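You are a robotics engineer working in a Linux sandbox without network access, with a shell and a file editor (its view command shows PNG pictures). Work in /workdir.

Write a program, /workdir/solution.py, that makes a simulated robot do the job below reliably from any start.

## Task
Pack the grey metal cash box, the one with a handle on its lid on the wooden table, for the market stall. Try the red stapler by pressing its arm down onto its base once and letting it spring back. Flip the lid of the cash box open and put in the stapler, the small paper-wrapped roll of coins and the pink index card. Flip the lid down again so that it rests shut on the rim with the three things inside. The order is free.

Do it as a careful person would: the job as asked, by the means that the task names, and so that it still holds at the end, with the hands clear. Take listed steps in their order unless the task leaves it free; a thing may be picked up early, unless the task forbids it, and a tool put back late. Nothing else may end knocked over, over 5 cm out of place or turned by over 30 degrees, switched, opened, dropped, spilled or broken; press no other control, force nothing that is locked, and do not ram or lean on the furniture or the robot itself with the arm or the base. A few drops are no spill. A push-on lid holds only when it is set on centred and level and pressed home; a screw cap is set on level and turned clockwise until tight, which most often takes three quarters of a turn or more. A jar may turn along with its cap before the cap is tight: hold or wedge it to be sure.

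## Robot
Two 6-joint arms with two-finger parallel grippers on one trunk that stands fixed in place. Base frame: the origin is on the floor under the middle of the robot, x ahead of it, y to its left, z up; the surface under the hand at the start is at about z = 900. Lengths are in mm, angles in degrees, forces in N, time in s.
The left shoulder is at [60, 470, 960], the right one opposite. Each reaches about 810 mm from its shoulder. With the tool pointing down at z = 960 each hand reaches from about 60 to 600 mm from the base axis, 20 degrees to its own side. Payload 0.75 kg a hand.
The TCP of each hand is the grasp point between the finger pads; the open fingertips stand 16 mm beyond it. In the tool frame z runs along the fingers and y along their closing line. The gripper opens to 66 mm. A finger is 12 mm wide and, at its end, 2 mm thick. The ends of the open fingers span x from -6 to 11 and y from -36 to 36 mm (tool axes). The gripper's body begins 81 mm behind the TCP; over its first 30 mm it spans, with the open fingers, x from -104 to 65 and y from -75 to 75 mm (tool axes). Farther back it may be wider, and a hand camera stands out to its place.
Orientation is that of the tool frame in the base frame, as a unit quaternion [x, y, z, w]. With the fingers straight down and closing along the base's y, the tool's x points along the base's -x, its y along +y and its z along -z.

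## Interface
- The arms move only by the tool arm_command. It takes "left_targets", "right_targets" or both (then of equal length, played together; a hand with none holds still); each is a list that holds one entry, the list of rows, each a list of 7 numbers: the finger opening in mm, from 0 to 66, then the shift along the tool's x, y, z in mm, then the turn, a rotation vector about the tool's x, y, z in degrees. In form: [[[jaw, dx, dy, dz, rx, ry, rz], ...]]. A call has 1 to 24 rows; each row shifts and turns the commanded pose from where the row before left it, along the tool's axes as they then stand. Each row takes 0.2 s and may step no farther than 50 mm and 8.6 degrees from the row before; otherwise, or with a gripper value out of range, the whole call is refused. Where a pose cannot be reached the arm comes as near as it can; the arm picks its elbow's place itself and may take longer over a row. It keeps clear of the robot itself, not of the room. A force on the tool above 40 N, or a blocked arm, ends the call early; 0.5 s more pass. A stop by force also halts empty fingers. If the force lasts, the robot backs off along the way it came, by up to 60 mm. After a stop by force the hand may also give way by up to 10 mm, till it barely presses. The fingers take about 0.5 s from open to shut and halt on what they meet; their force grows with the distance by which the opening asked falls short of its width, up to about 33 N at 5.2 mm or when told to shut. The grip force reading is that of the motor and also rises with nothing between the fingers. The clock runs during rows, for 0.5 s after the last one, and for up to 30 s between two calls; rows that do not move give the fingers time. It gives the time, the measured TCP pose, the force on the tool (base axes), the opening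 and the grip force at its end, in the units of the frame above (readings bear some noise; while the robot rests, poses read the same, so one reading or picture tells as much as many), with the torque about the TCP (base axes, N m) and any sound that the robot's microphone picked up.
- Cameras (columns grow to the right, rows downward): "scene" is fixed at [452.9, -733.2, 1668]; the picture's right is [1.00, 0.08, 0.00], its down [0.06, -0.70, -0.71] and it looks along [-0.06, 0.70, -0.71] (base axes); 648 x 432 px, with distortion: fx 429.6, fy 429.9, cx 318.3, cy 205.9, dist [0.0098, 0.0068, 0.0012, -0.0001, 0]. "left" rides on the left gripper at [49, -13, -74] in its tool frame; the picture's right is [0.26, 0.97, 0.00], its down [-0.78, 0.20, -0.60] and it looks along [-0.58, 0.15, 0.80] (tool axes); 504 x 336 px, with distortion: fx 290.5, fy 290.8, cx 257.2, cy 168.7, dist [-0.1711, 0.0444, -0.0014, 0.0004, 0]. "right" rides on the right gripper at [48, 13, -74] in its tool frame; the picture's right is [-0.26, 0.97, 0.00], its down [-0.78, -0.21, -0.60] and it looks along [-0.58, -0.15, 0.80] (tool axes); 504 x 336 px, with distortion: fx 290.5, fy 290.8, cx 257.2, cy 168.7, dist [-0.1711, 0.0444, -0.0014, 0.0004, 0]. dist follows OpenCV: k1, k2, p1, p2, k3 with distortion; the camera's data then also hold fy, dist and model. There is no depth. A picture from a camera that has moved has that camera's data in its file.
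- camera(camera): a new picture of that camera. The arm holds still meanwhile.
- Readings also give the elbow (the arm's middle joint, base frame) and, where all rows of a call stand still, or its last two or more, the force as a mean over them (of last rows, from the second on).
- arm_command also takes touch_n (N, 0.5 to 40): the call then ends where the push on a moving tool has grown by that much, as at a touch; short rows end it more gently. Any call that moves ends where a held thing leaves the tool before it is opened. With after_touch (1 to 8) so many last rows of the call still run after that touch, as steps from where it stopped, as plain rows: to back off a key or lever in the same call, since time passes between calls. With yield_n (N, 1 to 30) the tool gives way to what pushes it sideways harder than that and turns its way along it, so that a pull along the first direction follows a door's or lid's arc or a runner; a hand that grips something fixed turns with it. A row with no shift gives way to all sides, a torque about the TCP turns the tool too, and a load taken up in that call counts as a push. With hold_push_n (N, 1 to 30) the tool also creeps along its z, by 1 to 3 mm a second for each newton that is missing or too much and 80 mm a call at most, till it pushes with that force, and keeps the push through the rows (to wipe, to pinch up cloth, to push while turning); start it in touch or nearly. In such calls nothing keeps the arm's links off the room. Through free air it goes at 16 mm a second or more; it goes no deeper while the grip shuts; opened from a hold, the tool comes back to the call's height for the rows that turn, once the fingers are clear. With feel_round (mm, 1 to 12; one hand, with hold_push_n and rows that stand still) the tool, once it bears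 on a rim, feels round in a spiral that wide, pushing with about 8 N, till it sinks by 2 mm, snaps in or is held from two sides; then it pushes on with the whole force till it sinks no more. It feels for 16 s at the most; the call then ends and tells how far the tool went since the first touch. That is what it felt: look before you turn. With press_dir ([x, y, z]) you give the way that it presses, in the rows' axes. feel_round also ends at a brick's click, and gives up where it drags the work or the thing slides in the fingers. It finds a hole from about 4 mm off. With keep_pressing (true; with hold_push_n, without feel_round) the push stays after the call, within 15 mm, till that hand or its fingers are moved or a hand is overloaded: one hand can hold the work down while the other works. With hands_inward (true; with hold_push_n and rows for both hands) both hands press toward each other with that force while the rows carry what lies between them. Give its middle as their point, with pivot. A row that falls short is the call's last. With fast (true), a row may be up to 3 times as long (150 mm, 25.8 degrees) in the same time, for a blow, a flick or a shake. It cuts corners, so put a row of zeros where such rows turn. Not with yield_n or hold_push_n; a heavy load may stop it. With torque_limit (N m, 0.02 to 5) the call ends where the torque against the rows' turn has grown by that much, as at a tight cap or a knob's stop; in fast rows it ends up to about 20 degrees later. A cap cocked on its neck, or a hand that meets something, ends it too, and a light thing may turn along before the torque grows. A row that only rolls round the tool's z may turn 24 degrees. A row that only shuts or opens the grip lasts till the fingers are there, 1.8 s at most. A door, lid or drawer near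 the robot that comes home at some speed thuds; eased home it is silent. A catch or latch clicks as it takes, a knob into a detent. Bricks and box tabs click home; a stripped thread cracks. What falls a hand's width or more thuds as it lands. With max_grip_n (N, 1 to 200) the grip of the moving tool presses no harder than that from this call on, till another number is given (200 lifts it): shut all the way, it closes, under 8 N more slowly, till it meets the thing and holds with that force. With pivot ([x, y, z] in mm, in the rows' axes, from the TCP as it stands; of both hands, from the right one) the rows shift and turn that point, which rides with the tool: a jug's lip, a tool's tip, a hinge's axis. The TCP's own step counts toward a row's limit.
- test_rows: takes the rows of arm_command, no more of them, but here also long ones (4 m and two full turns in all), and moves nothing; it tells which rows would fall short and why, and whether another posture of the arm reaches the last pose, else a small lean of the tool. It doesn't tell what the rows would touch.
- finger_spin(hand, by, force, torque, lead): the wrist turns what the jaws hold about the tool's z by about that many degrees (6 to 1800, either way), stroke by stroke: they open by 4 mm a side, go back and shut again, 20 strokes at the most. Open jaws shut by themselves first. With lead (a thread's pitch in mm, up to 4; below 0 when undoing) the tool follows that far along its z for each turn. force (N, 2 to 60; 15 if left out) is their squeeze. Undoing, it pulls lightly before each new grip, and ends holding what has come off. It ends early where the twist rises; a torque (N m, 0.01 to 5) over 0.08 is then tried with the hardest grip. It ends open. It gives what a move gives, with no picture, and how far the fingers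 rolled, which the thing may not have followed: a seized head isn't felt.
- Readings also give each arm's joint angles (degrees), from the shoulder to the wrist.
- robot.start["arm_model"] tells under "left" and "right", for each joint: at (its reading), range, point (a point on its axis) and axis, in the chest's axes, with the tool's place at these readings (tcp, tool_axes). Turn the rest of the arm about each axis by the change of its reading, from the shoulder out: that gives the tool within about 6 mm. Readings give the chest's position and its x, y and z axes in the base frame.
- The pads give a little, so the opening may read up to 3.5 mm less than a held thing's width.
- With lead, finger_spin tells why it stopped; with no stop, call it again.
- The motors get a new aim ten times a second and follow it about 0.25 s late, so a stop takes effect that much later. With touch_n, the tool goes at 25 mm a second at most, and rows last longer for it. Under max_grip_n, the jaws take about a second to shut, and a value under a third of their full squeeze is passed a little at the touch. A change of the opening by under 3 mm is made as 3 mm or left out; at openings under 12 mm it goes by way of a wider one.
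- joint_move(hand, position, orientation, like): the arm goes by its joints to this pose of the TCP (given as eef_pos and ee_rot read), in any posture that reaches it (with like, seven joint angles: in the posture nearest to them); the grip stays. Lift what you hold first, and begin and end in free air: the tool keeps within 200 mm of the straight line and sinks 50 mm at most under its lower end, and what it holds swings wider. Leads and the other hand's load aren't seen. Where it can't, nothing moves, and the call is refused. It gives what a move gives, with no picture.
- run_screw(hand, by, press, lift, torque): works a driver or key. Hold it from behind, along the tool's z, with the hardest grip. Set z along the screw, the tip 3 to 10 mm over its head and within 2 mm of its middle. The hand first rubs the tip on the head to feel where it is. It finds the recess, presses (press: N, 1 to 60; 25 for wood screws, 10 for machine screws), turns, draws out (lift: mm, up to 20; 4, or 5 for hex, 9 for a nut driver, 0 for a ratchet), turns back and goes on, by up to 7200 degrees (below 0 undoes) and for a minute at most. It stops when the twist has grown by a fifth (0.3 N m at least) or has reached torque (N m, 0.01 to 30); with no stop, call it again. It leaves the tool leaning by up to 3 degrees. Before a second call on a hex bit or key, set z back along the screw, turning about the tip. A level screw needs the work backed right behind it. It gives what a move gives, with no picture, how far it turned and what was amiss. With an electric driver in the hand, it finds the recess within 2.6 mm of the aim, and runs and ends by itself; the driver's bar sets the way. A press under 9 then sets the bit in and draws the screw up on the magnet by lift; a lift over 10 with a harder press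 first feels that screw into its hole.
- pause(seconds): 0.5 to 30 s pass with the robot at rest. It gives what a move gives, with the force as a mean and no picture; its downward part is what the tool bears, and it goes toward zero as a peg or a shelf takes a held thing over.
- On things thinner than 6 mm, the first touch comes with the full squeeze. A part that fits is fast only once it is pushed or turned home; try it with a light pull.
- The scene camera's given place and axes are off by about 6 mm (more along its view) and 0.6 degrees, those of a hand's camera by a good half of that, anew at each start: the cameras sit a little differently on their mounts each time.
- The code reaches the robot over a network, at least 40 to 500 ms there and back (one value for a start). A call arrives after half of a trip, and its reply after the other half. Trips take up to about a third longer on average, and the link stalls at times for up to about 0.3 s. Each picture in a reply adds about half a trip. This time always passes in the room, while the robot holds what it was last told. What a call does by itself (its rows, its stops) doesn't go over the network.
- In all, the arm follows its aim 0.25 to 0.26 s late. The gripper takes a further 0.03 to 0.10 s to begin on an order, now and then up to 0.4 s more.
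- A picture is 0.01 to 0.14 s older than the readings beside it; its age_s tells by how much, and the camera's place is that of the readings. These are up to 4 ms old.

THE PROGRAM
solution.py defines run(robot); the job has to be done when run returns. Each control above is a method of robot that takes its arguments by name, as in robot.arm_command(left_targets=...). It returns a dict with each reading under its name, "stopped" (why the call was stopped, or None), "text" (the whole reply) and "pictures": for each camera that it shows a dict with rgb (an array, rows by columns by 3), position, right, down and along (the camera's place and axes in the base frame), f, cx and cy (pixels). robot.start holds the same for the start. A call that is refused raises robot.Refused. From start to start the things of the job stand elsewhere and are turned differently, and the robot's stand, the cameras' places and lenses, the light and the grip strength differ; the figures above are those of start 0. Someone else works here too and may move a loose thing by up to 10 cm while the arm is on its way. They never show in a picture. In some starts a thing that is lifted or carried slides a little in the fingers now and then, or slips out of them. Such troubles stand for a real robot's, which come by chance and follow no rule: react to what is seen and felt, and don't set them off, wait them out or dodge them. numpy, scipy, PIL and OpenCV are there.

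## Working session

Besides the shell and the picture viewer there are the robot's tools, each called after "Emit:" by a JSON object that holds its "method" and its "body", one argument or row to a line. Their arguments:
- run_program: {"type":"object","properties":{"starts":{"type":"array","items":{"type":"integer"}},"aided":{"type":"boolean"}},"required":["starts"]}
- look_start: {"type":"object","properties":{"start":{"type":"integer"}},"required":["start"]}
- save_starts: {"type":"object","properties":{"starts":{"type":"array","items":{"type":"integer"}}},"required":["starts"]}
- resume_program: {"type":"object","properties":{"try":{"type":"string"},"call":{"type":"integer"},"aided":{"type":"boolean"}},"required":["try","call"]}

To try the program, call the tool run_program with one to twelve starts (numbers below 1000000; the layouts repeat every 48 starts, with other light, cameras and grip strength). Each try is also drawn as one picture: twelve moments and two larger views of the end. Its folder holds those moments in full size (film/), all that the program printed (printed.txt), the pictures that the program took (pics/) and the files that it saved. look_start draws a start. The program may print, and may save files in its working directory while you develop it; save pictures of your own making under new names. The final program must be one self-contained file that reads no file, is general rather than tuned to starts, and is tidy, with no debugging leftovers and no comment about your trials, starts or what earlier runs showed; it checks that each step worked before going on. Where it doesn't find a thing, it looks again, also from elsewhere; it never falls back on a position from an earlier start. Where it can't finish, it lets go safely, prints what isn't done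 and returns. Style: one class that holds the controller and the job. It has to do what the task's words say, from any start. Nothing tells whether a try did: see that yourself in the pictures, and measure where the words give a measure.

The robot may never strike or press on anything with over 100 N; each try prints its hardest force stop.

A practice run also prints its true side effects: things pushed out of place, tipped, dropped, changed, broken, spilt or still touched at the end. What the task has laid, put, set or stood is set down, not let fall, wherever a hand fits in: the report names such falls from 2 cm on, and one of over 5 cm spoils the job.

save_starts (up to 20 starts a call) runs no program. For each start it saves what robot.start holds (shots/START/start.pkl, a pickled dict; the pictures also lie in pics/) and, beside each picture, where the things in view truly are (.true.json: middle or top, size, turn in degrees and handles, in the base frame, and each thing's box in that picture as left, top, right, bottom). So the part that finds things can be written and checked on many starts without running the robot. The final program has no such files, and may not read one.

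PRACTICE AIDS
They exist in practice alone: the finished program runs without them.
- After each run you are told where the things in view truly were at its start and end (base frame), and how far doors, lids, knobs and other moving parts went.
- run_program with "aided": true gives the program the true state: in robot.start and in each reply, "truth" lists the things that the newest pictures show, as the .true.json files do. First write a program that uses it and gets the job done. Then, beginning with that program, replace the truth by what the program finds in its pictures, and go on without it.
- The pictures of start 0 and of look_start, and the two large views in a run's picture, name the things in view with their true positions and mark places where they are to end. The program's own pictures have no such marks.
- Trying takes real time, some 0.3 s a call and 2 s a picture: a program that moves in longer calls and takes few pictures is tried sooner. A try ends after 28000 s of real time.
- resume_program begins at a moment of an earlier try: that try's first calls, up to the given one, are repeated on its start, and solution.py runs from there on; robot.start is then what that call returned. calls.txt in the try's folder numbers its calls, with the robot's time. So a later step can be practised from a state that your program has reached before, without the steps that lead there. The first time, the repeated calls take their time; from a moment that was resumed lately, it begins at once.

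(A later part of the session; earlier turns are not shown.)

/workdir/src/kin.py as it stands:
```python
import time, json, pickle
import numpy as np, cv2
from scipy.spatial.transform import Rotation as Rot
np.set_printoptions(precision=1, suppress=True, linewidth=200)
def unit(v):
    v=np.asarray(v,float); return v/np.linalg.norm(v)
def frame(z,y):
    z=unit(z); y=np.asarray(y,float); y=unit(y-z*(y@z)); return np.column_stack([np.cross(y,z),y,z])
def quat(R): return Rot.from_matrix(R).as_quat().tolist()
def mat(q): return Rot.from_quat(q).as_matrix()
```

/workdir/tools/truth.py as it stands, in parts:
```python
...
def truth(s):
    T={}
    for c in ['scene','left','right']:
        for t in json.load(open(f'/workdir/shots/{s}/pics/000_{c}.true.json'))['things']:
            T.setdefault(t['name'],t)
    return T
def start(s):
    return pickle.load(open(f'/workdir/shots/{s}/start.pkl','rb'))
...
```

View /workdir/view/v.png

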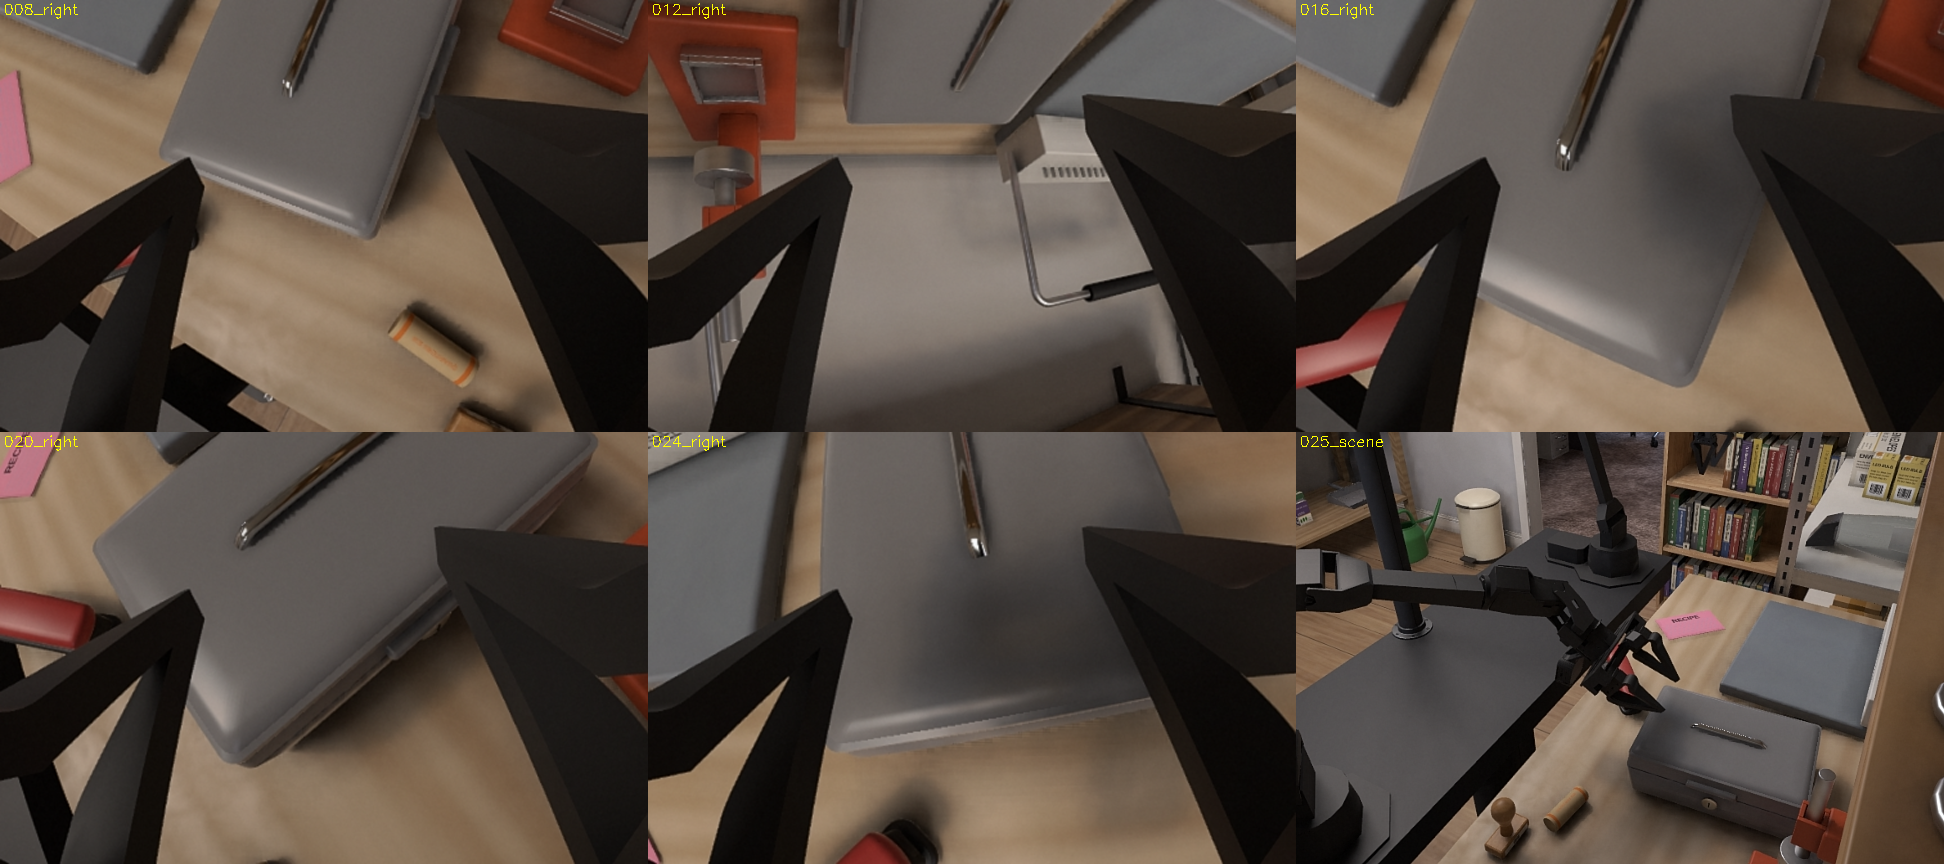

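```bash
cd /workdir; cat >> src/kin.py <<'E'
L1,L2,L3,BEND=305.9,300.0,199.7,np.arctan2(60,300)
SH={'left':np.array([60,470,960.]),'right':np.array([60,-470,960.])}
SG={'left':np.array([-1,1,1,-1,1,-1.]),'right':np.ones(6)}
LO=np.radians([-175,-104,2,-175,-105,-175]);HI=np.radians([175,70,178,175,126,175])
def rz(a): c,s=np.cos(a),np.sin(a); return np.array([[c,-s,0],[s,c,0],[0,0,1]])
def ry(a): c,s=np.cos(a),np.sin(a); return np.array([[c,0,s],[0,1,0],[-s,0,c]])
def rx(a): c,s=np.cos(a),np.sin(a); return np.array([[1,0,0],[0,c,-s],[0,s,c]])
def fk(h,q,full=False):
    A=rz(q[0]); E=SH[h]+A@ry(q[1]+BEND)[:,2]*L1; F=A@ry(q[1]+q[2]); W=E+F[:,2]*L2
    G=F@rz(q[3]); R=G@ry(q[4])@rz(q[5]); p=W+R[:,2]*L3
    if full: return p,R,np.array([SH[h],SH[h],E,W,W,W]),np.array([[0,0,1],A[:,1],A[:,1],F[:,2],G[:,1],R[:,2]])
    return p,R
def jac(h,q):
    p,R,P,A=fk(h,q,True); return np.vstack([np.cross(A,p-P).T,A.T])
def ik(h,p,R,near=None):
    W=p-L3*R[:,2]-SH[h]; a=np.arctan2(W[1],W[0]); r=np.hypot(W[0],W[1]); d=np.hypot(r,W[2])
    c=(d*d-L1*L1-L2*L2)/(2*L1*L2)
    if abs(c)>1: return None
    e=np.arccos(c); u=np.arctan2(r,W[2])-np.arctan2(L2*np.sin(e),L1+L2*c)
    M=(rz(a)@ry(u+e)).T@R
    q=np.array([a,u-BEND,e+BEND,np.arctan2(M[1,2],M[0,2]),np.arccos(np.clip(M[2,2],-1,1)),np.arctan2(M[2,1],-M[2,0])])
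    if near is not None:
        q2=q.copy(); q2[3]-=np.pi*np.sign(q[3]); q2[5]-=np.pi*np.sign(q[5]); q2[4]*=-1
        if np.abs(q2-near).sum()<np.abs(q-near).sum(): q=q2
    return q
def qread(r,h): return np.radians(np.delete(r[h+'_joint angles'],2))*SG[h]
def like(h,q): return np.insert(np.degrees(q)*SG[h],2,0).tolist()
def pose(r,h): return np.array(r[h+'_eef_pos']),mat(r[h+'_ee_rot'])
def rotvec(R): return Rot.from_matrix(R).as_rotvec()
def rv(v): return Rot.from_rotvec(v).as_matrix()
def radial(h,p,tilt,roll=0,side=0):
    a=np.arctan2(p[1]-SH[h][1],p[0]-SH[h][0])
    return rz(a+np.radians(side))@ry(np.pi-np.radians(tilt))@rz(np.radians(roll))
class Arm:
    def __init__(s,robot,h,log):
        s.robot,s.h,s.log=robot,h,log; s.r=robot.start; s.jaw=66
        s.p,s.R=pose(s.r,h); s.q=ik(h,s.p,s.R)
    def rec(s,tag,r,**k):
        s.r=r; s.log.append(dict(tag=tag,h=s.h,r=r,p=s.p.copy(),R=s.R.copy(),**k)); return r
    def jm(s,p,R,q=None):
        p=np.array(p,float)
        if q is None: q=ik(s.h,p,R)
        r=s.robot.joint_move(hand=s.h,position=p.tolist(),orientation=quat(R),like=like(s.h,q))
        s.p,s.R,s.q=p,R,q; return s.rec('jm',r)
    def rows(s,poses,jaw=None,tag='rows',hold=0,**k):
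        if jaw is not None: s.jaw=jaw
        rows=[]
        for p,R in poses:
            rows.append([s.jaw,*(s.R.T@(p-s.p)),*np.degrees(rotvec(s.R.T@R))]); s.p,s.R=np.array(p,float),R
        rows+=[[s.jaw,0,0,0,0,0,0]]*hold
        for i in range(0,len(rows),24):
            r=s.robot.arm_command(**{s.h+'_targets':[[[float(x) for x in w] for w in rows[i:i+24]]]},**k)
            if r['stopped']: print('STOP',tag,r['stopped']); break
        q=ik(s.h,s.p,s.R,s.q)
        if q is not None: s.q=q
        return s.rec(tag,r)
    def line(s,p,R=None,step=30,ang=6,**k):
        R=s.R if R is None else R; p=np.array(p,float); w=rotvec(s.R.T@R)
        n=int(max(np.linalg.norm(p-s.p)/step,np.degrees(np.linalg.norm(w))/ang))+1
        return s.rows([(s.p+(p-s.p)*t,s.R@rv(w*t)) for t in np.arange(1,n+1)/n],**k)
    def joint(s,q,step=35,ang=7,**k):
        n=1
        while True:
            P=[fk(s.h,s.q+(q-s.q)*t) for t in np.arange(n+1)/n]
            if all(np.linalg.norm(a[0]-b[0])<step and np.degrees(np.linalg.norm(rotvec(a[1].T@b[1])))<ang for a,b in zip(P,P[1:])): break
            n+=1
        r=s.rows(P[1:],**k); s.q=q.copy(); return r
    def cam(s,name=None):
        r=s.robot.camera(camera=name or s.h); s.log.append(dict(tag='cam',h=s.h,cam=name or s.h,r=r,last={k:v for k,v in s.r.items() if k!='pictures'})); return r
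    def show(s,tag=''):
        r,h=s.r,s.h; p,R=pose(r,h)
        print(tag,'t',r['time'],'p',p,'err',p-s.p,'rot',np.degrees(rotvec(R@s.R.T)),'F',r[h+'_ft_force'],'T',r[h+'_torque'],'w',r[h+'_grip_width'],r[h+'_grasp_force'],r['stopped'],[ (k,r[k]) for k in r if not k.startswith(('left_','right_','chest','right j','left j')) and k not in('time','stopped','text','truth','pictures')])
def things(r): return {t['name']:t for t in r['truth']}
E
cat > exp/e2.py <<'E'
def run(robot):
    log=[]; rng=np.random.default_rng(1)
    T=things(robot.start); c=np.array(T['cash box']['centre'],float)
    for h in ('right','left'):
        A=Arm(robot,h,log); q0=A.q.copy()
        s=-1 if h=='right' else 1
        n=0
        while n<22:
            p=np.array([rng.uniform(330,560),rng.uniform(-300,0) if s<0 else rng.uniform(-80,200),rng.uniform(1070,1170)])
            R=radial(h,p,rng.uniform(-5,45),rng.uniform(-165,165),rng.uniform(-50,50))
            q=ik(h,p,R)
            if q is None or (q<LO+.1).any() or (q>HI-.1).any() or q[4]<.3 or q[2]<.5: continue
            cp=p+R@[48,-13*s,-74]; al=R@[-.58,.15*s,.8]
            hit=cp+al*(950-cp[2])/al[2]
            if al[2]>-.4 or np.linalg.norm(hit[:2]-(c[:2]+[-40,0 if s<0 else 100]))>130: continue
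            if min(fk(h,A.q+(q-A.q)*t)[0][2] for t in np.linspace(0,1,9))<1060: continue
            n+=1
            A.joint(q); A.cam()
            for k in range(2):
                A.joint(q+np.radians(rng.uniform(-2.5,2.5,6)),tag='small')
            if n%4==0: A.cam()
        A.joint(q0)
    pickle.dump(log,open('log.pkl','wb'))
E
cat src/kin.py exp/e2.py > solution.py; python3 - <<'E'
import sys; sys.path[:0]=['src','tools']
from kin import *; from truth import *
log=pickle.load(open('runs/005_start10/log.pkl','rb'))
for tag,r in log:
    if 'right_eef_pos' in r:
        q=qread(r,'right'); p,R=fk('right',q); P,RR=pose(r,'right'); print(p-P,np.degrees(rotvec(R.T@RR)),np.degrees(ik('right',P,RR)-q))
r=start(0);q=qread(r,'left'); p,R=fk('left',q); print(p,pose(r,'left')[0])
E
```

```text
[0.1 0.5 0.2] [ 0.  -0.1  0. ] [-0.1 -0.1  0.2 -0.  -0.2 -0.1]
[0.1 0.5 0.2] [ 0.  -0.1  0. ] [-0.1 -0.1  0.2 -0.  -0.2 -0.1]
[ 0.2 -0.1  0.5] [ 0.  -0.   0.1] [ 0.  -0.1  0.2 -0.  -0.1  0.1]
[ 0.4  0.2 -0. ] [0.  0.  0.1] [-0.  -0.1  0.1 -0.   0.   0. ]
[ 0.4  0.3 -0.2] [ 0.  -0.1  0. ] [-0.  -0.1 -0.  -0.   0.2  0. ]
[ 0.5  0.1 -0.3] [-0. -0.  0.] [ 0.  -0.1  0.  -0.1  0.1  0.1]
[0.5 0.2 0. ] [-0.   0.   0.1] [-0.  -0.1  0.1  0.1  0.   0.1]
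[0.4 0.2 0. ] [ 0.1 -0.   0.1] [ 0.  -0.1  0.2 -0.1 -0.1  0.2]
[ 0.7 -0.1  0.4] [ 0.1 -0.2  0. ] [ 0.  -0.   0.   0.1  0.2  0. ]
[ 0.6  0.2 -0.7] [0.1 0.1 0.1] [-0.  -0.2  0.1  0.1 -0.  -0. ]
[ 0.4 -0.  -0. ] [-0.1  0.   0.1] [ 0.  -0.1  0.1  0.  -0.1  0.1]
[ 0.1  0.2 -0.1] [-0.  -0.1  0.1] [-0.  -0.  -0.  -0.1  0.   0.2]
[ 0.4  0.2 -0.1] [ 0.  -0.   0.1] [   0.    -0.1    0.1 -180.    84.2 -180. ]
[ 0.4 -0.   0.5] [ 0.  -0.1 -0. ] [  -0.    -0.     0.  -179.8   84.6 -180.2]
[ 300.2  469.5 1157.4] [ 300.2  469.4 1157. ]
```

Emit:
{"method": "run_program", "body": {
  "starts": [10,3],
  "aided": true
}}

```text
start 10: the simulator could not run this start; take another

start 3: the program ran to its end; ended at 306 s after 195 calls; force stops 0; side effects: none; picture: runs/006_start3/film.png
truly, at the start (base frame, mm): stapler arm middle [422.0, 94.0, 941.0], turned to -0.0 degrees (shut 0.0, open 9.0); cash box lid middle [558.0, -80.0, 976.0], turned to -0.0 degrees (shut 0.0, open 105.0); stapler middle [421.0, 94.0, 916.0], turned -3.0 degrees; cash box middle [560.0, -80.0, 926.0], turned -90.0 degrees; coin roll middle [449.0, -129.0, 912.0], turned -90.0 degrees; index card middle [460.0, 256.0, 901.0], turned 44.0 degrees; rubber stamp middle [400.0, -330.0, 939.0], turned 90.0 degrees; postal scale tare button middle [384.0, -615.0, 919.0], slid to -0.0 (shut 0.0, open 2.0); postal scale middle [470.0, -560.0, 909.0], turned -90.0 degrees; microwave door middle [56.0, -658.0, 1001.0], turned to 0.0 degrees (shut 0.0, open 100.0); outgoing parcel middle [500.0, -800.0, 934.0], turned 90.0 degrees
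truly, at the end (base frame, mm): stapler arm middle [422.0, 94.0, 941.0], turned to -0.0 degrees (shut 0.0, open 9.0); cash box lid middle [558.0, -80.0, 976.0], turned to -0.0 degrees (shut 0.0, open 105.0); stapler middle [421.0, 94.0, 916.0], turned -3.0 degrees; cash box middle [560.0, -80.0, 926.0], turned -90.0 degrees; coin roll middle [449.0, -129.0, 912.0], turned -90.0 degrees; index card middle [460.0, 256.0, 901.0], turned 44.0 degrees; rubber stamp middle [400.0, -330.0, 939.0], turned 90.0 degrees; postal scale tare button middle [384.0, -615.0, 919.0], slid to -0.0 (shut 0.0, open 2.0); postal scale middle [470.0, -560.0, 909.0], turned -90.0 degrees; microwave door middle [56.0, -658.0, 1001.0], turned to 0.0 degrees (shut 0.0, open 100.0); outgoing parcel middle [500.0, -800.0, 934.0], turned 90.0 degrees
truly, parts that move: stapler arm turns from 0 (shut) to 9 (open) degrees: -0 at the start, -0 to -0 on the way, -0 at the end; cash box lid turns from 0 (shut) to 105 (open) degrees: -0 at the start, -0 to -0 on the way, -0 at the end; postal scale tare button slides from 0 (shut) to 2 (open) mm: -0 at the start, -0 to -0 on the way, -0 at the end; microwave door turns from 0 (shut) to 100 (open) degrees: 0 at the start, 0 to 0 on the way, 0 at the end; badge press ram slides from 0 (shut) to 75 (open) mm: -0 at the start, -0 to -0 on the way, -0 at the end; badge press hand lever turns from 0 (shut) to 85 (open) degrees: -0 at the start, -0 to -0 on the way, -0 at the end; binding punch punch lever turns from 0 (shut) to 70 (open) degrees: -0 at the start, -0 to -0 on the way, -0 at the end
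```

```bash
cd /workdir; ls runs; cat > tools/an1.py <<'E'
import sys; sys.path[:0]=['/workdir/src','/workdir/tools']
from kin import *
import matplotlib
E
python3 tools/an1.py; cat > tools/plot.py <<'E'
import numpy as np,cv2
def panel(series,title='',w=480,h=360,lines=False):
    im=np.full((h,w,3),255,np.uint8)
    X=np.concatenate([np.ravel(s[0]) for s in series]);Y=np.concatenate([np.ravel(s[1]) for s in series])
    x0,x1,y0,y1=X.min(),X.max()+1e-9,Y.min(),Y.max()+1e-9
    f=lambda x,y:(int(45+(x-x0)/(x1-x0)*(w-55)),int(h-25-(y-y0)/(y1-y0)*(h-50)))
    for t in np.linspace(0,1,5):
        y=y0+t*(y1-y0);cv2.line(im,f(x0,y),f(x1,y),(220,220,220));cv2.putText(im,'%.3g'%y,(0,f(x0,y)[1]),0,.38,(0,0,0))
        x=x0+t*(x1-x0);cv2.line(im,f(x,y0),f(x,y1),(220,220,220));cv2.putText(im,'%.3g'%x,(f(x,y0)[0]-15,h-8),0,.38,(0,0,0))
    C=[(200,0,0),(0,0,220),(0,150,0),(200,0,200),(0,160,200),(100,100,100)]
    for s,c in zip(series,C*5):
        P=[f(x,y) for x,y in zip(s[0],s[1])]
        for p in P: cv2.circle(im,p,2,c,-1)
        if lines: cv2.polylines(im,[np.array(P)],False,c)
    cv2.putText(im,title,(50,15),0,.5,(0,0,0)); return im
def save(ps,cols=3,out='/workdir/view/v.png'):
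    while len(ps)%cols: ps.append(np.full_like(ps[0],255))
    cv2.imwrite(out,np.vstack([np.hstack(ps[i:i+cols]) for i in range(0,len(ps),cols)]))
E
cat > tools/an1.py <<'E'
import sys; sys.path[:0]=['/workdir/src','/workdir/tools']
from kin import *; from plot import *
log=pickle.load(open(sys.argv[1]+'/log.pkl','rb'))
ps=[]
D={}
for h in ('right','left'):
    prev=None;rows=[]
    for e in log:
        if e['h']!=h or e['tag']=='cam': continue
        q=qread(e['r'],h); qc=ik(h,e['p'],e['R'],q); q=ik(h,*pose(e['r'],h),q)
        tau=jac(h,q).T@np.r_[np.array(e['r'][h+'_ft_force'])/1000,e['r'][h+'_torque']]
        if prev is not None: rows.append(np.r_[np.degrees(qc-prev),np.degrees(q-qc),tau,e['tag']=='small',np.degrees(q)])
        prev=q
    D[h]=np.array(rows)
for j in range(6): ps.append(panel([(np.clip(D[h][:,j],-6,6),D[h][:,6+j]) for h in D],'j%d err vs cmd-prev'%j,h=300))
for j in range(6): ps.append(panel([(D[h][:,6+j],D[h][:,12+j]) for h in D],'j%d tau vs err'%j,h=300))
save(ps)
E
python3 tools/an1.py runs/006_start3
```

```text
002_start1
005_start10
006_start10
006_start3Traceback (most recent call last):
  File "/workdir/tools/an1.py", line 3, in <module>
    import matplotlib
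ModuleNotFoundError: No module named 'matplotlib'
```

View /workdir/view/v.png

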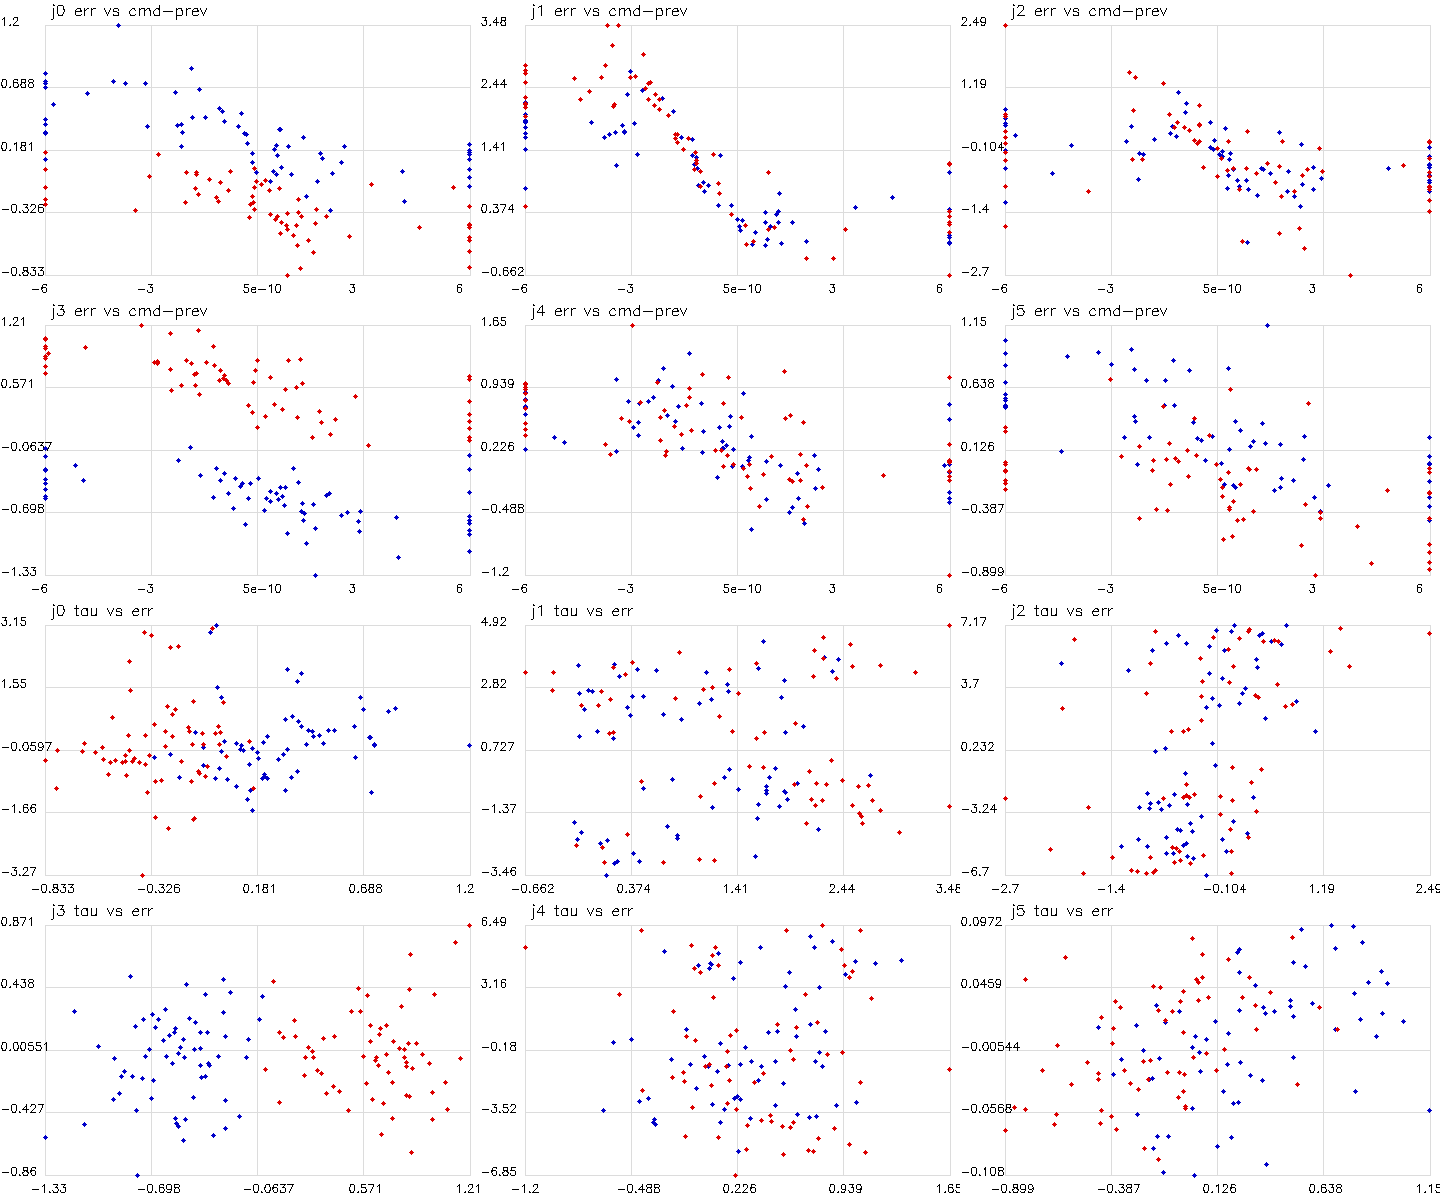

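```bash
cd /workdir; ls -la --time-style=full-iso runs/* -d runs/006_start10/* runs/006_start3/{calls.txt,log.pkl,solution.py} exp/* src/*.py tools/*.py; tail -3 runs/006_start10/*.txt
```

```text
-rw-r--r-- 1 agent agent     1629 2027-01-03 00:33:47.983194346 +0000 exp/e1.py
-rw-r--r-- 1 agent agent     1125 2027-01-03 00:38:29.394448247 +0000 exp/e2.py
drwxr-xr-x 3 agent agent     4096 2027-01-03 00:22:58.362490059 +0000 runs/002_start1
drwxr-xr-x 4 agent agent     4096 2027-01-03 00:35:20.722456720 +0000 runs/005_start10
drwxr-xr-x 4 agent agent     4096 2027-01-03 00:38:54.506447120 +0000 runs/006_start10
drwxr-xr-x 2 agent agent     4096 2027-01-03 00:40:27.210407617 +0000 runs/006_start10/pics
-rw-r--r-- 1 agent agent        0 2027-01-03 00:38:54.468122003 +0000 runs/006_start10/printed.txt
-rw-r--r-- 1 agent agent     5865 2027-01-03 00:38:54.023925160 +0000 runs/006_start10/solution.py
drwxr-xr-x 4 agent agent     4096 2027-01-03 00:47:43.542423361 +0000 runs/006_start3
-rw-r--r-- 1 agent agent     4229 1970-01-01 00:00:00.000000000 +0000 runs/006_start3/calls.txt
-rw-r--r-- 1 agent agent 28098951 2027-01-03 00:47:30.014423969 +0000 runs/006_start3/log.pkl
-rw-r--r-- 1 agent agent     5865 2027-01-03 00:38:53.617401382 +0000 runs/006_start3/solution.py
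-rw-r--r-- 1 agent agent     4740 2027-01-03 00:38:29.390448248 +0000 src/kin.py
-rw-r--r-- 1 agent agent      832 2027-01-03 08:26:17.773464735 +0000 tools/an1.py
-rw-r--r-- 1 agent agent      660 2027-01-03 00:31:03.486468273 +0000 tools/crop.py
-rw-r--r-- 1 agent agent      624 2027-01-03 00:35:43.065634150 +0000 tools/mm.py
-rw-r--r-- 1 agent agent      308 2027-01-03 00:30:28.894469826 +0000 tools/mont.py
-rw-r--r-- 1 agent agent     1143 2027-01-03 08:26:17.769187728 +0000 tools/plot.py
-rw-r--r-- 1 agent agent      827 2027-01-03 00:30:28.451242051 +0000 tools/summ.py
-rw-r--r-- 1 agent agent      794 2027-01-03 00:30:45.182469095 +0000 tools/truth.py
```

```bash
cd /workdir; rm -rf runs/006_start10; cat >> src/kin.py <<'E'
def watchdog(seconds=1200):
    import faulthandler; faulthandler.dump_traceback_later(seconds, exit=True)
E
cat > tools/an1.py <<'E'
import sys; sys.path[:0]=['/workdir/src','/workdir/tools']
from kin import *; from plot import *; from truth import start
log=pickle.load(open(sys.argv[1]+'/log.pkl','rb'))
ps=[]
D={}
st=start(3)
for h in ('right','left'):
    prev=None;rows=[]
    p0,R0=pose(st,h); P0=np.array([300,SH[h][1],1160.]); Rr=mat([0,1,0,0])@R0.T
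    for e in log:
        if e['h']!=h or e['tag']=='cam': continue
        q=qread(e['r'],h); qc=ik(h,P0+Rr@(e['p']-p0),Rr@e['R'],q); q=ik(h,*pose(e['r'],h),q)
        tau=jac(h,q).T@np.r_[np.array(e['r'][h+'_ft_force'])/1000,np.array(e['r'][h+'_torque'])*0]
        tau[3:]=(jac(h,q).T@np.r_[0,0,0,np.array(e['r'][h+'_torque'])])[3:]
        if prev is not None: rows.append(np.r_[np.degrees(qc-prev),np.degrees(q-qc),tau,e['tag']=='small',np.degrees(q)])
        prev=q
    D[h]=np.array(rows)
for j in range(6): ps.append(panel([(np.clip(D[h][:,j],-6,6),D[h][:,6+j]) for h in D],'j%d err vs cmd-prev'%j,h=260))
for j in range(6): ps.append(panel([(D[h][:,6+j],D[h][:,12+j]) for h in D],'j%d tau vs err'%j,h=260))
save(ps)
E
python3 tools/an1.py runs/006_start3; head -20 runs/006_start3/calls.txt | tr '\n' ';'
```

```text
1 3.5 s arm_command;2 3.9 s camera;3 5.1 s arm_command;4 6.2 s arm_command;5 8.7 s arm_command;6 9.0 s camera;7 10.2 s arm_command;8 11.3 s arm_command;9 13.9 s arm_command;10 14.3 s camera;11 15.5 s arm_command;12 16.9 s arm_command;13 20.9 s arm_command;14 21.3 s camera;15 22.5 s arm_command;16 23.6 s arm_command;17 23.9 s camera;18 27.4 s arm_command;19 27.7 s camera;20 29.0 s arm_command;
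```

View /workdir/view/v.png

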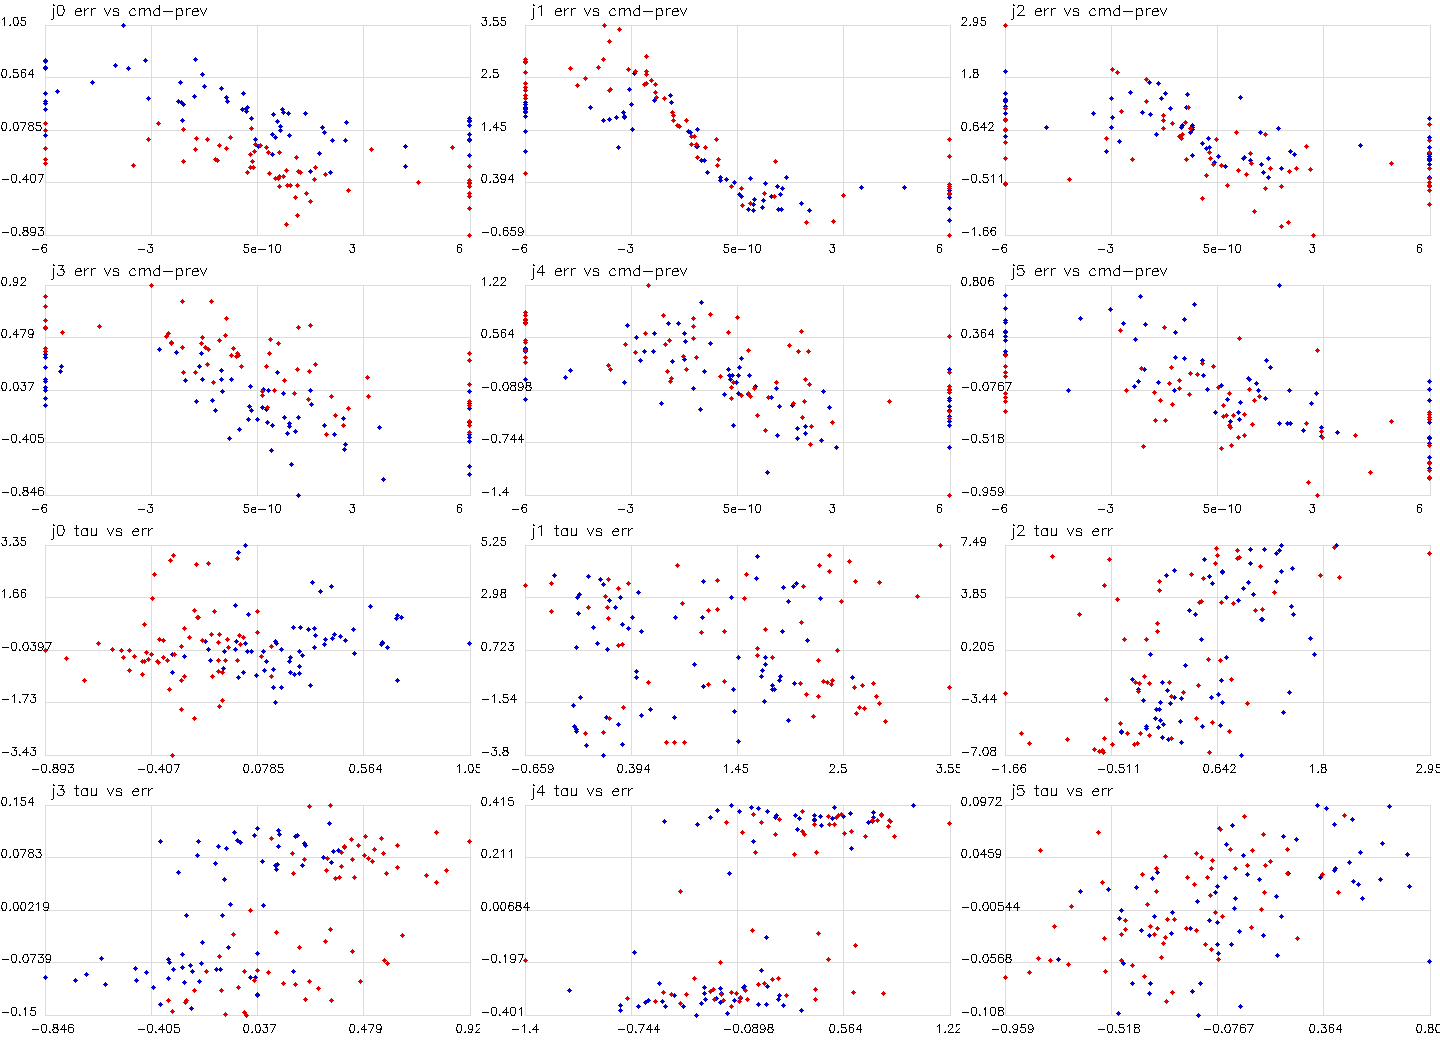

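```bash
cd /workdir; cat >> tools/an1.py <<'E'
ps=[]
for j in range(6):
    ps.append(panel([(np.where(D[h][:,j]*sg>2)[0],D[h][D[h][:,j]*sg>2,6+j]) for h in D for sg in (1,-1)],'j%d err vs time (R+,R-,L+,L-)'%j,h=260,lines=True))
for j in range(6):
    ps.append(panel([(D[h][D[h][:,j]*sg>2,19+j],D[h][D[h][:,j]*sg>2,6+j]) for h in D for sg in (1,-1)],'j%d err vs q'%j,h=260))
save(ps)
E
python3 tools/an1.py runs/006_start3
```

```text
(no output)
```

View /workdir/view/v.png

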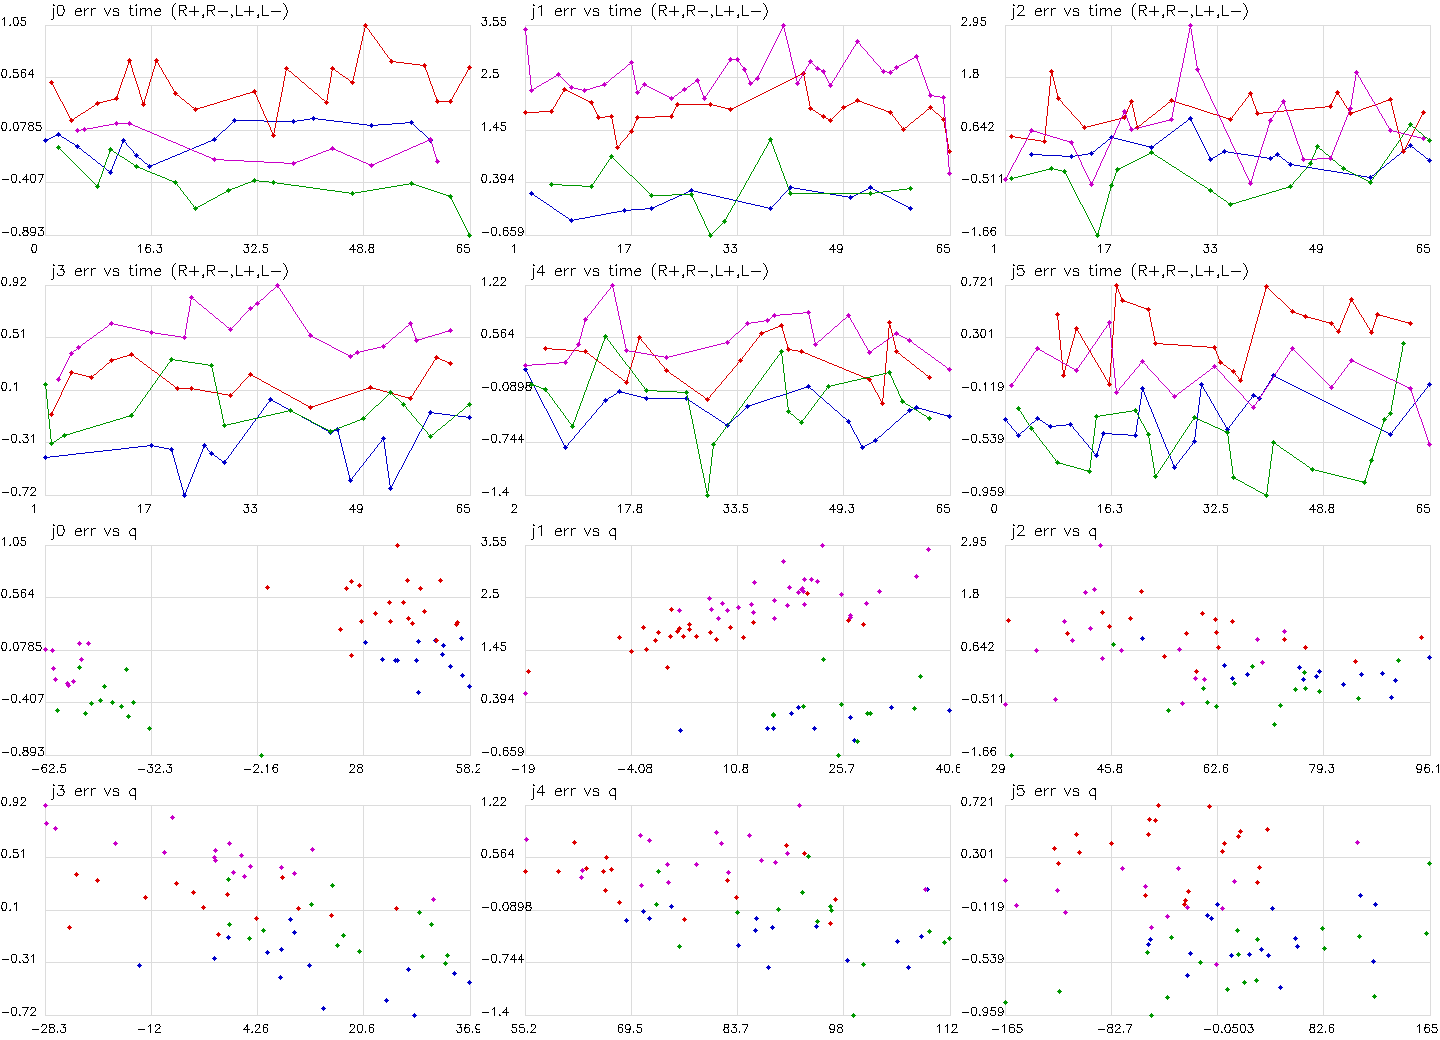

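```bash
cd /workdir; cat > tools/camlib.py <<'E'
import sys; sys.path[:0]=['/workdir/src','/workdir/tools']
from kin import *; from truth import *
class Cam:
    def __init__(s,d):
        s.rgb=d['rgb']; s.p=np.array(d['position'],float); R=np.column_stack([d['right'],d['down'],d['along']]); U,_,V=np.linalg.svd(R); s.R=U@V
        s.K=np.array([[d['f'],0,d['cx']],[0,d['fy'],d['cy']],[0,0,1]]); s.d=np.array(d['dist'],float)
    def proj(s,P):
        Q=(np.asarray(P,float)-s.p)@s.R; x=Q[...,0]/Q[...,2]; y=Q[...,1]/Q[...,2]; r=np.minimum(x*x+y*y,2.5); k1,k2,p1,p2,k3=s.d
        g=1+r*(k1+r*k2); u=x*g+2*p1*x*y+p2*(r+2*x*x); v=y*g+p1*(r+2*y*y)+2*p2*x*y
        out=np.stack([u*s.K[0,0]+s.K[0,2],v*s.K[1,1]+s.K[1,2]],-1); out[Q[...,2]<1]=-1e4; return out
    def ray(s,uv):
        n=cv2.undistortPointsIter(np.asarray(uv,float).reshape(-1,1,2),s.K,s.d,None,None,(3,30,1e-8)).reshape(-1,2); return np.c_[n,np.ones(len(n))]@s.R.T
    def hit(s,uv,z):
        d=s.ray(uv); return s.p+d*((z-s.p[2])/d[:,2])[:,None]
    def top(s,x0,x1,y0,y1,z,step=1):
        X,Y=np.meshgrid(np.arange(x1,x0,-step),np.arange(y1,y0,-step),indexing='ij'); uv=s.proj(np.stack([X,Y,np.full(X.shape,z)],-1)).astype(np.float32)
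        return cv2.remap(s.rgb,uv[...,0],uv[...,1],cv2.INTER_CUBIC)
def offset(T):
    if 'postal scale' in T: return np.array(T['postal scale']['centre'][:2])-[420,-610]
    if 'badge press ram' in T: return np.array(T['badge press ram']['centre'][:2])-[705,-310]
def grid(im,x1,y1,step,every=100):
    im=im.copy()
    for x in range(-400,1300,every):
        r=int((x1-x)/step); cv2.line(im,(0,r),(im.shape[1],r),(0,255,255),1); cv2.putText(im,str(x),(0,r-2),0,.4,(0,255,255))
    for y in range(-1000,1000,every):
        c=int((y1-y)/step); cv2.line(im,(c,0),(c,im.shape[0]),(0,255,255),1); cv2.putText(im,str(y),(c+2,10),0,.4,(0,255,255))
    return im
E
cat > tools/an2.py <<'E'
from camlib import *
A=[];B={z:[] for z in (860,880)}
for s in range(48):
    T=truth(s);o=offset(T); c=Cam(start(s)['pictures']['scene'])
    for z in B: B[z].append(c.top(-100,300,-700,700,z,2))
    if o is None: continue
    A.append(c.top(200+o[0],1050+o[0],-800+o[1],600+o[1],900,1))
def med(A):
    A=np.array(A,np.float16); A[A.sum(-1)==0]=np.nan; return np.nan_to_num(np.nanmedian(A,0)).astype(np.uint8)[...,::-1]
import warnings; warnings.simplefilter('ignore')
b=np.hstack([grid(np.clip(med(B[z])*1.8,0,255).astype(np.uint8),300,700,2) for z in B])
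cv2.imwrite('/workdir/view/v.png',np.vstack([grid(med(A[::2]),1050,600,1),b]))
E
cd tools; time python3 an2.py
```

```text
real	0m15.105s
user	0m12.950s
sys	0m2.880s
```

View /workdir/view/v.png

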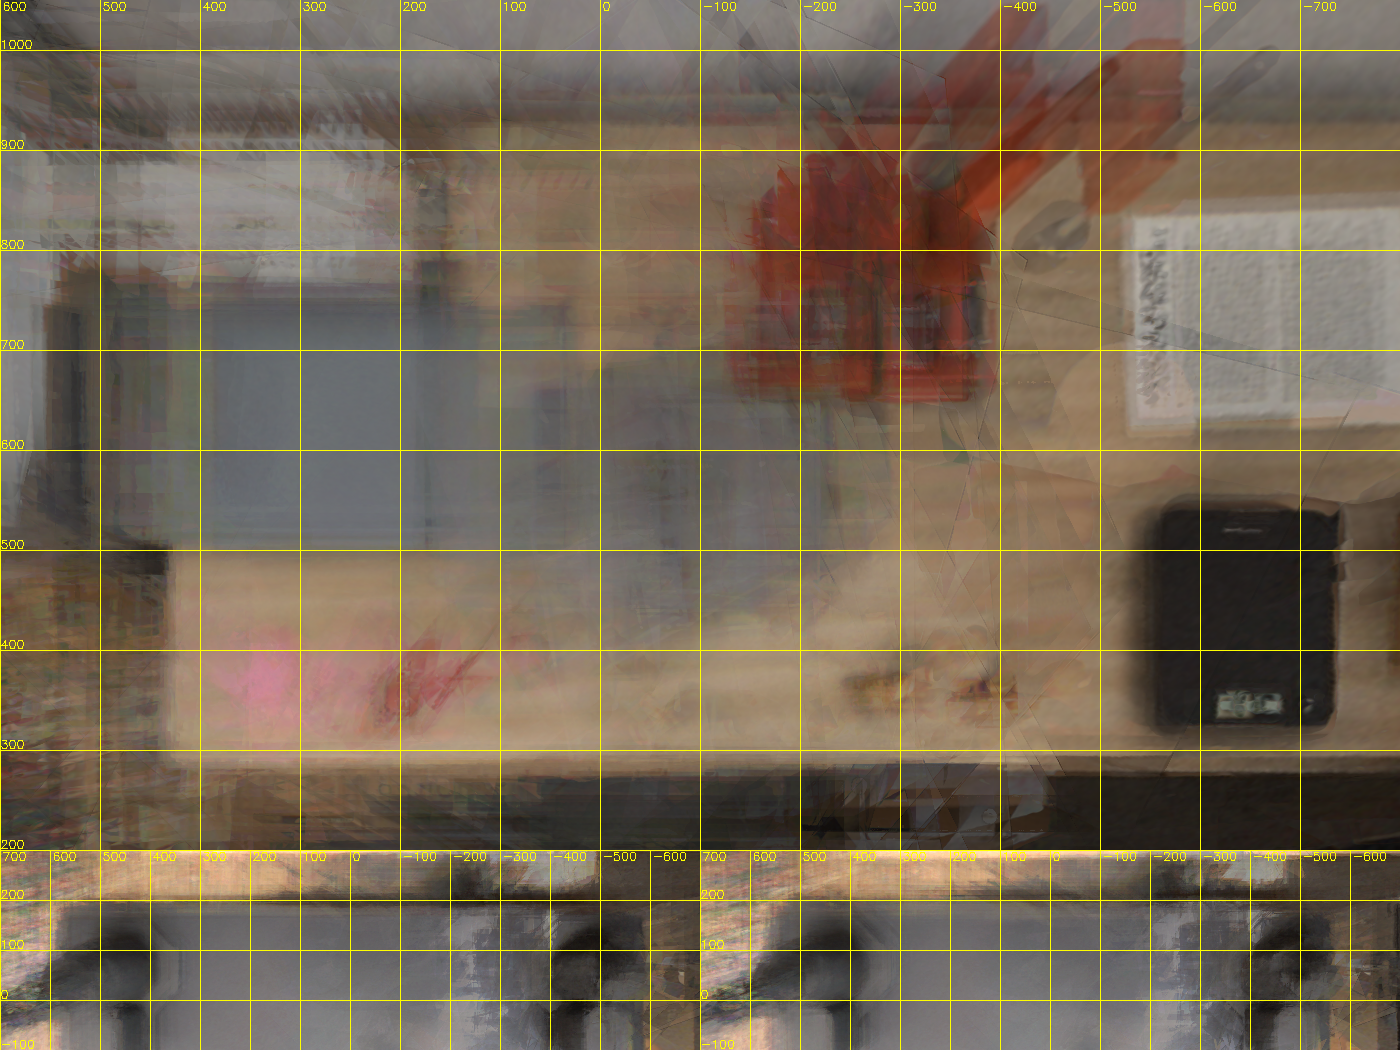

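```bash
cd /workdir; cat > exp/e3.py <<'E'
def camview(h,pos,along,up=(0,0,1),flip=False):
    s=1 if h=='right' else -1
    C=np.column_stack([[-.26*s,.97,0],[-.78,-.21*s,-.6],[-.58,-.15*s,.8]]);U,_,V=np.linalg.svd(C);C=U@V
    W=frame(along,np.array(up)*(-1 if flip else 1)); R=W@C.T
    return np.array(pos)-R@[48,13*s,-74],R
def run(robot):
    watchdog(600)
    log=[]; T=things(robot.start); c=np.array(T['cash box']['centre'],float)
    A=Arm(robot,'right',log); B=Arm(robot,'left',log)
    A.jm([300,-470,1160],mat([0,1,0,0])); B.jm([300,470,1160],mat([0,1,0,0]))
    def go(X,p,R):
        q=ik(X.h,p,R)
        if q is None or (q<LO).any() or (q>HI).any(): print('no',p,q); return False
        try:
            X.joint(q); X.show()
        except robot.Refused as e: print(e); return False
        return True
    side=abs(abs(T['cash box']['yaw'])-90)>45
    x=c[0]-(125 if side else 84)
    go(A,*camview('right',[x-190,c[1]-30,1120],[1,.15,-.3]))
    for y,z in ((0,995),(-84,995),(60,1000)):
        if go(A,*camview('right',[x-170,c[1]+y,z],[1,-y/300,-.2])): A.cam()
    go(A,*camview('right',[x-190,c[1]-30,1120],[1,.15,-.3]))
    if not side:
        go(A,np.array([300,-400,1160.]),mat([0,1,0,0]))
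        s=np.array(T['stapler']['centre'],float)
        go(B,*camview('left',[s[0]-150,s[1]+20,1100],[1,0,-.3]))
        if go(B,*camview('left',[s[0]-135,s[1],978],[1,0,-.25])): B.cam()
        go(B,*camview('left',[s[0]-150,s[1]+20,1100],[1,0,-.3]))
        if go(B,*camview('left',[s[0]-10,s[1],1130],[0,0,-1],up=(-1,0,0))): B.cam()
    else:
        go(B,*camview('left',[330,250,1240],[0,-1,0])); 
        for roll,jaw in ((0,66),(90,66),(-90,66),(90,0),(165,66)):
            A.jaw=jaw
            if go(A,np.array([330,-20,1160.]),mat([0,1,0,0])@rz(np.radians(roll))): A.line(A.p,hold=3); B.cam()
    pickle.dump(log,open('log.pkl','wb'))
E
cat src/kin.py exp/e3.py > solution.py
```

```text
(no output)
```

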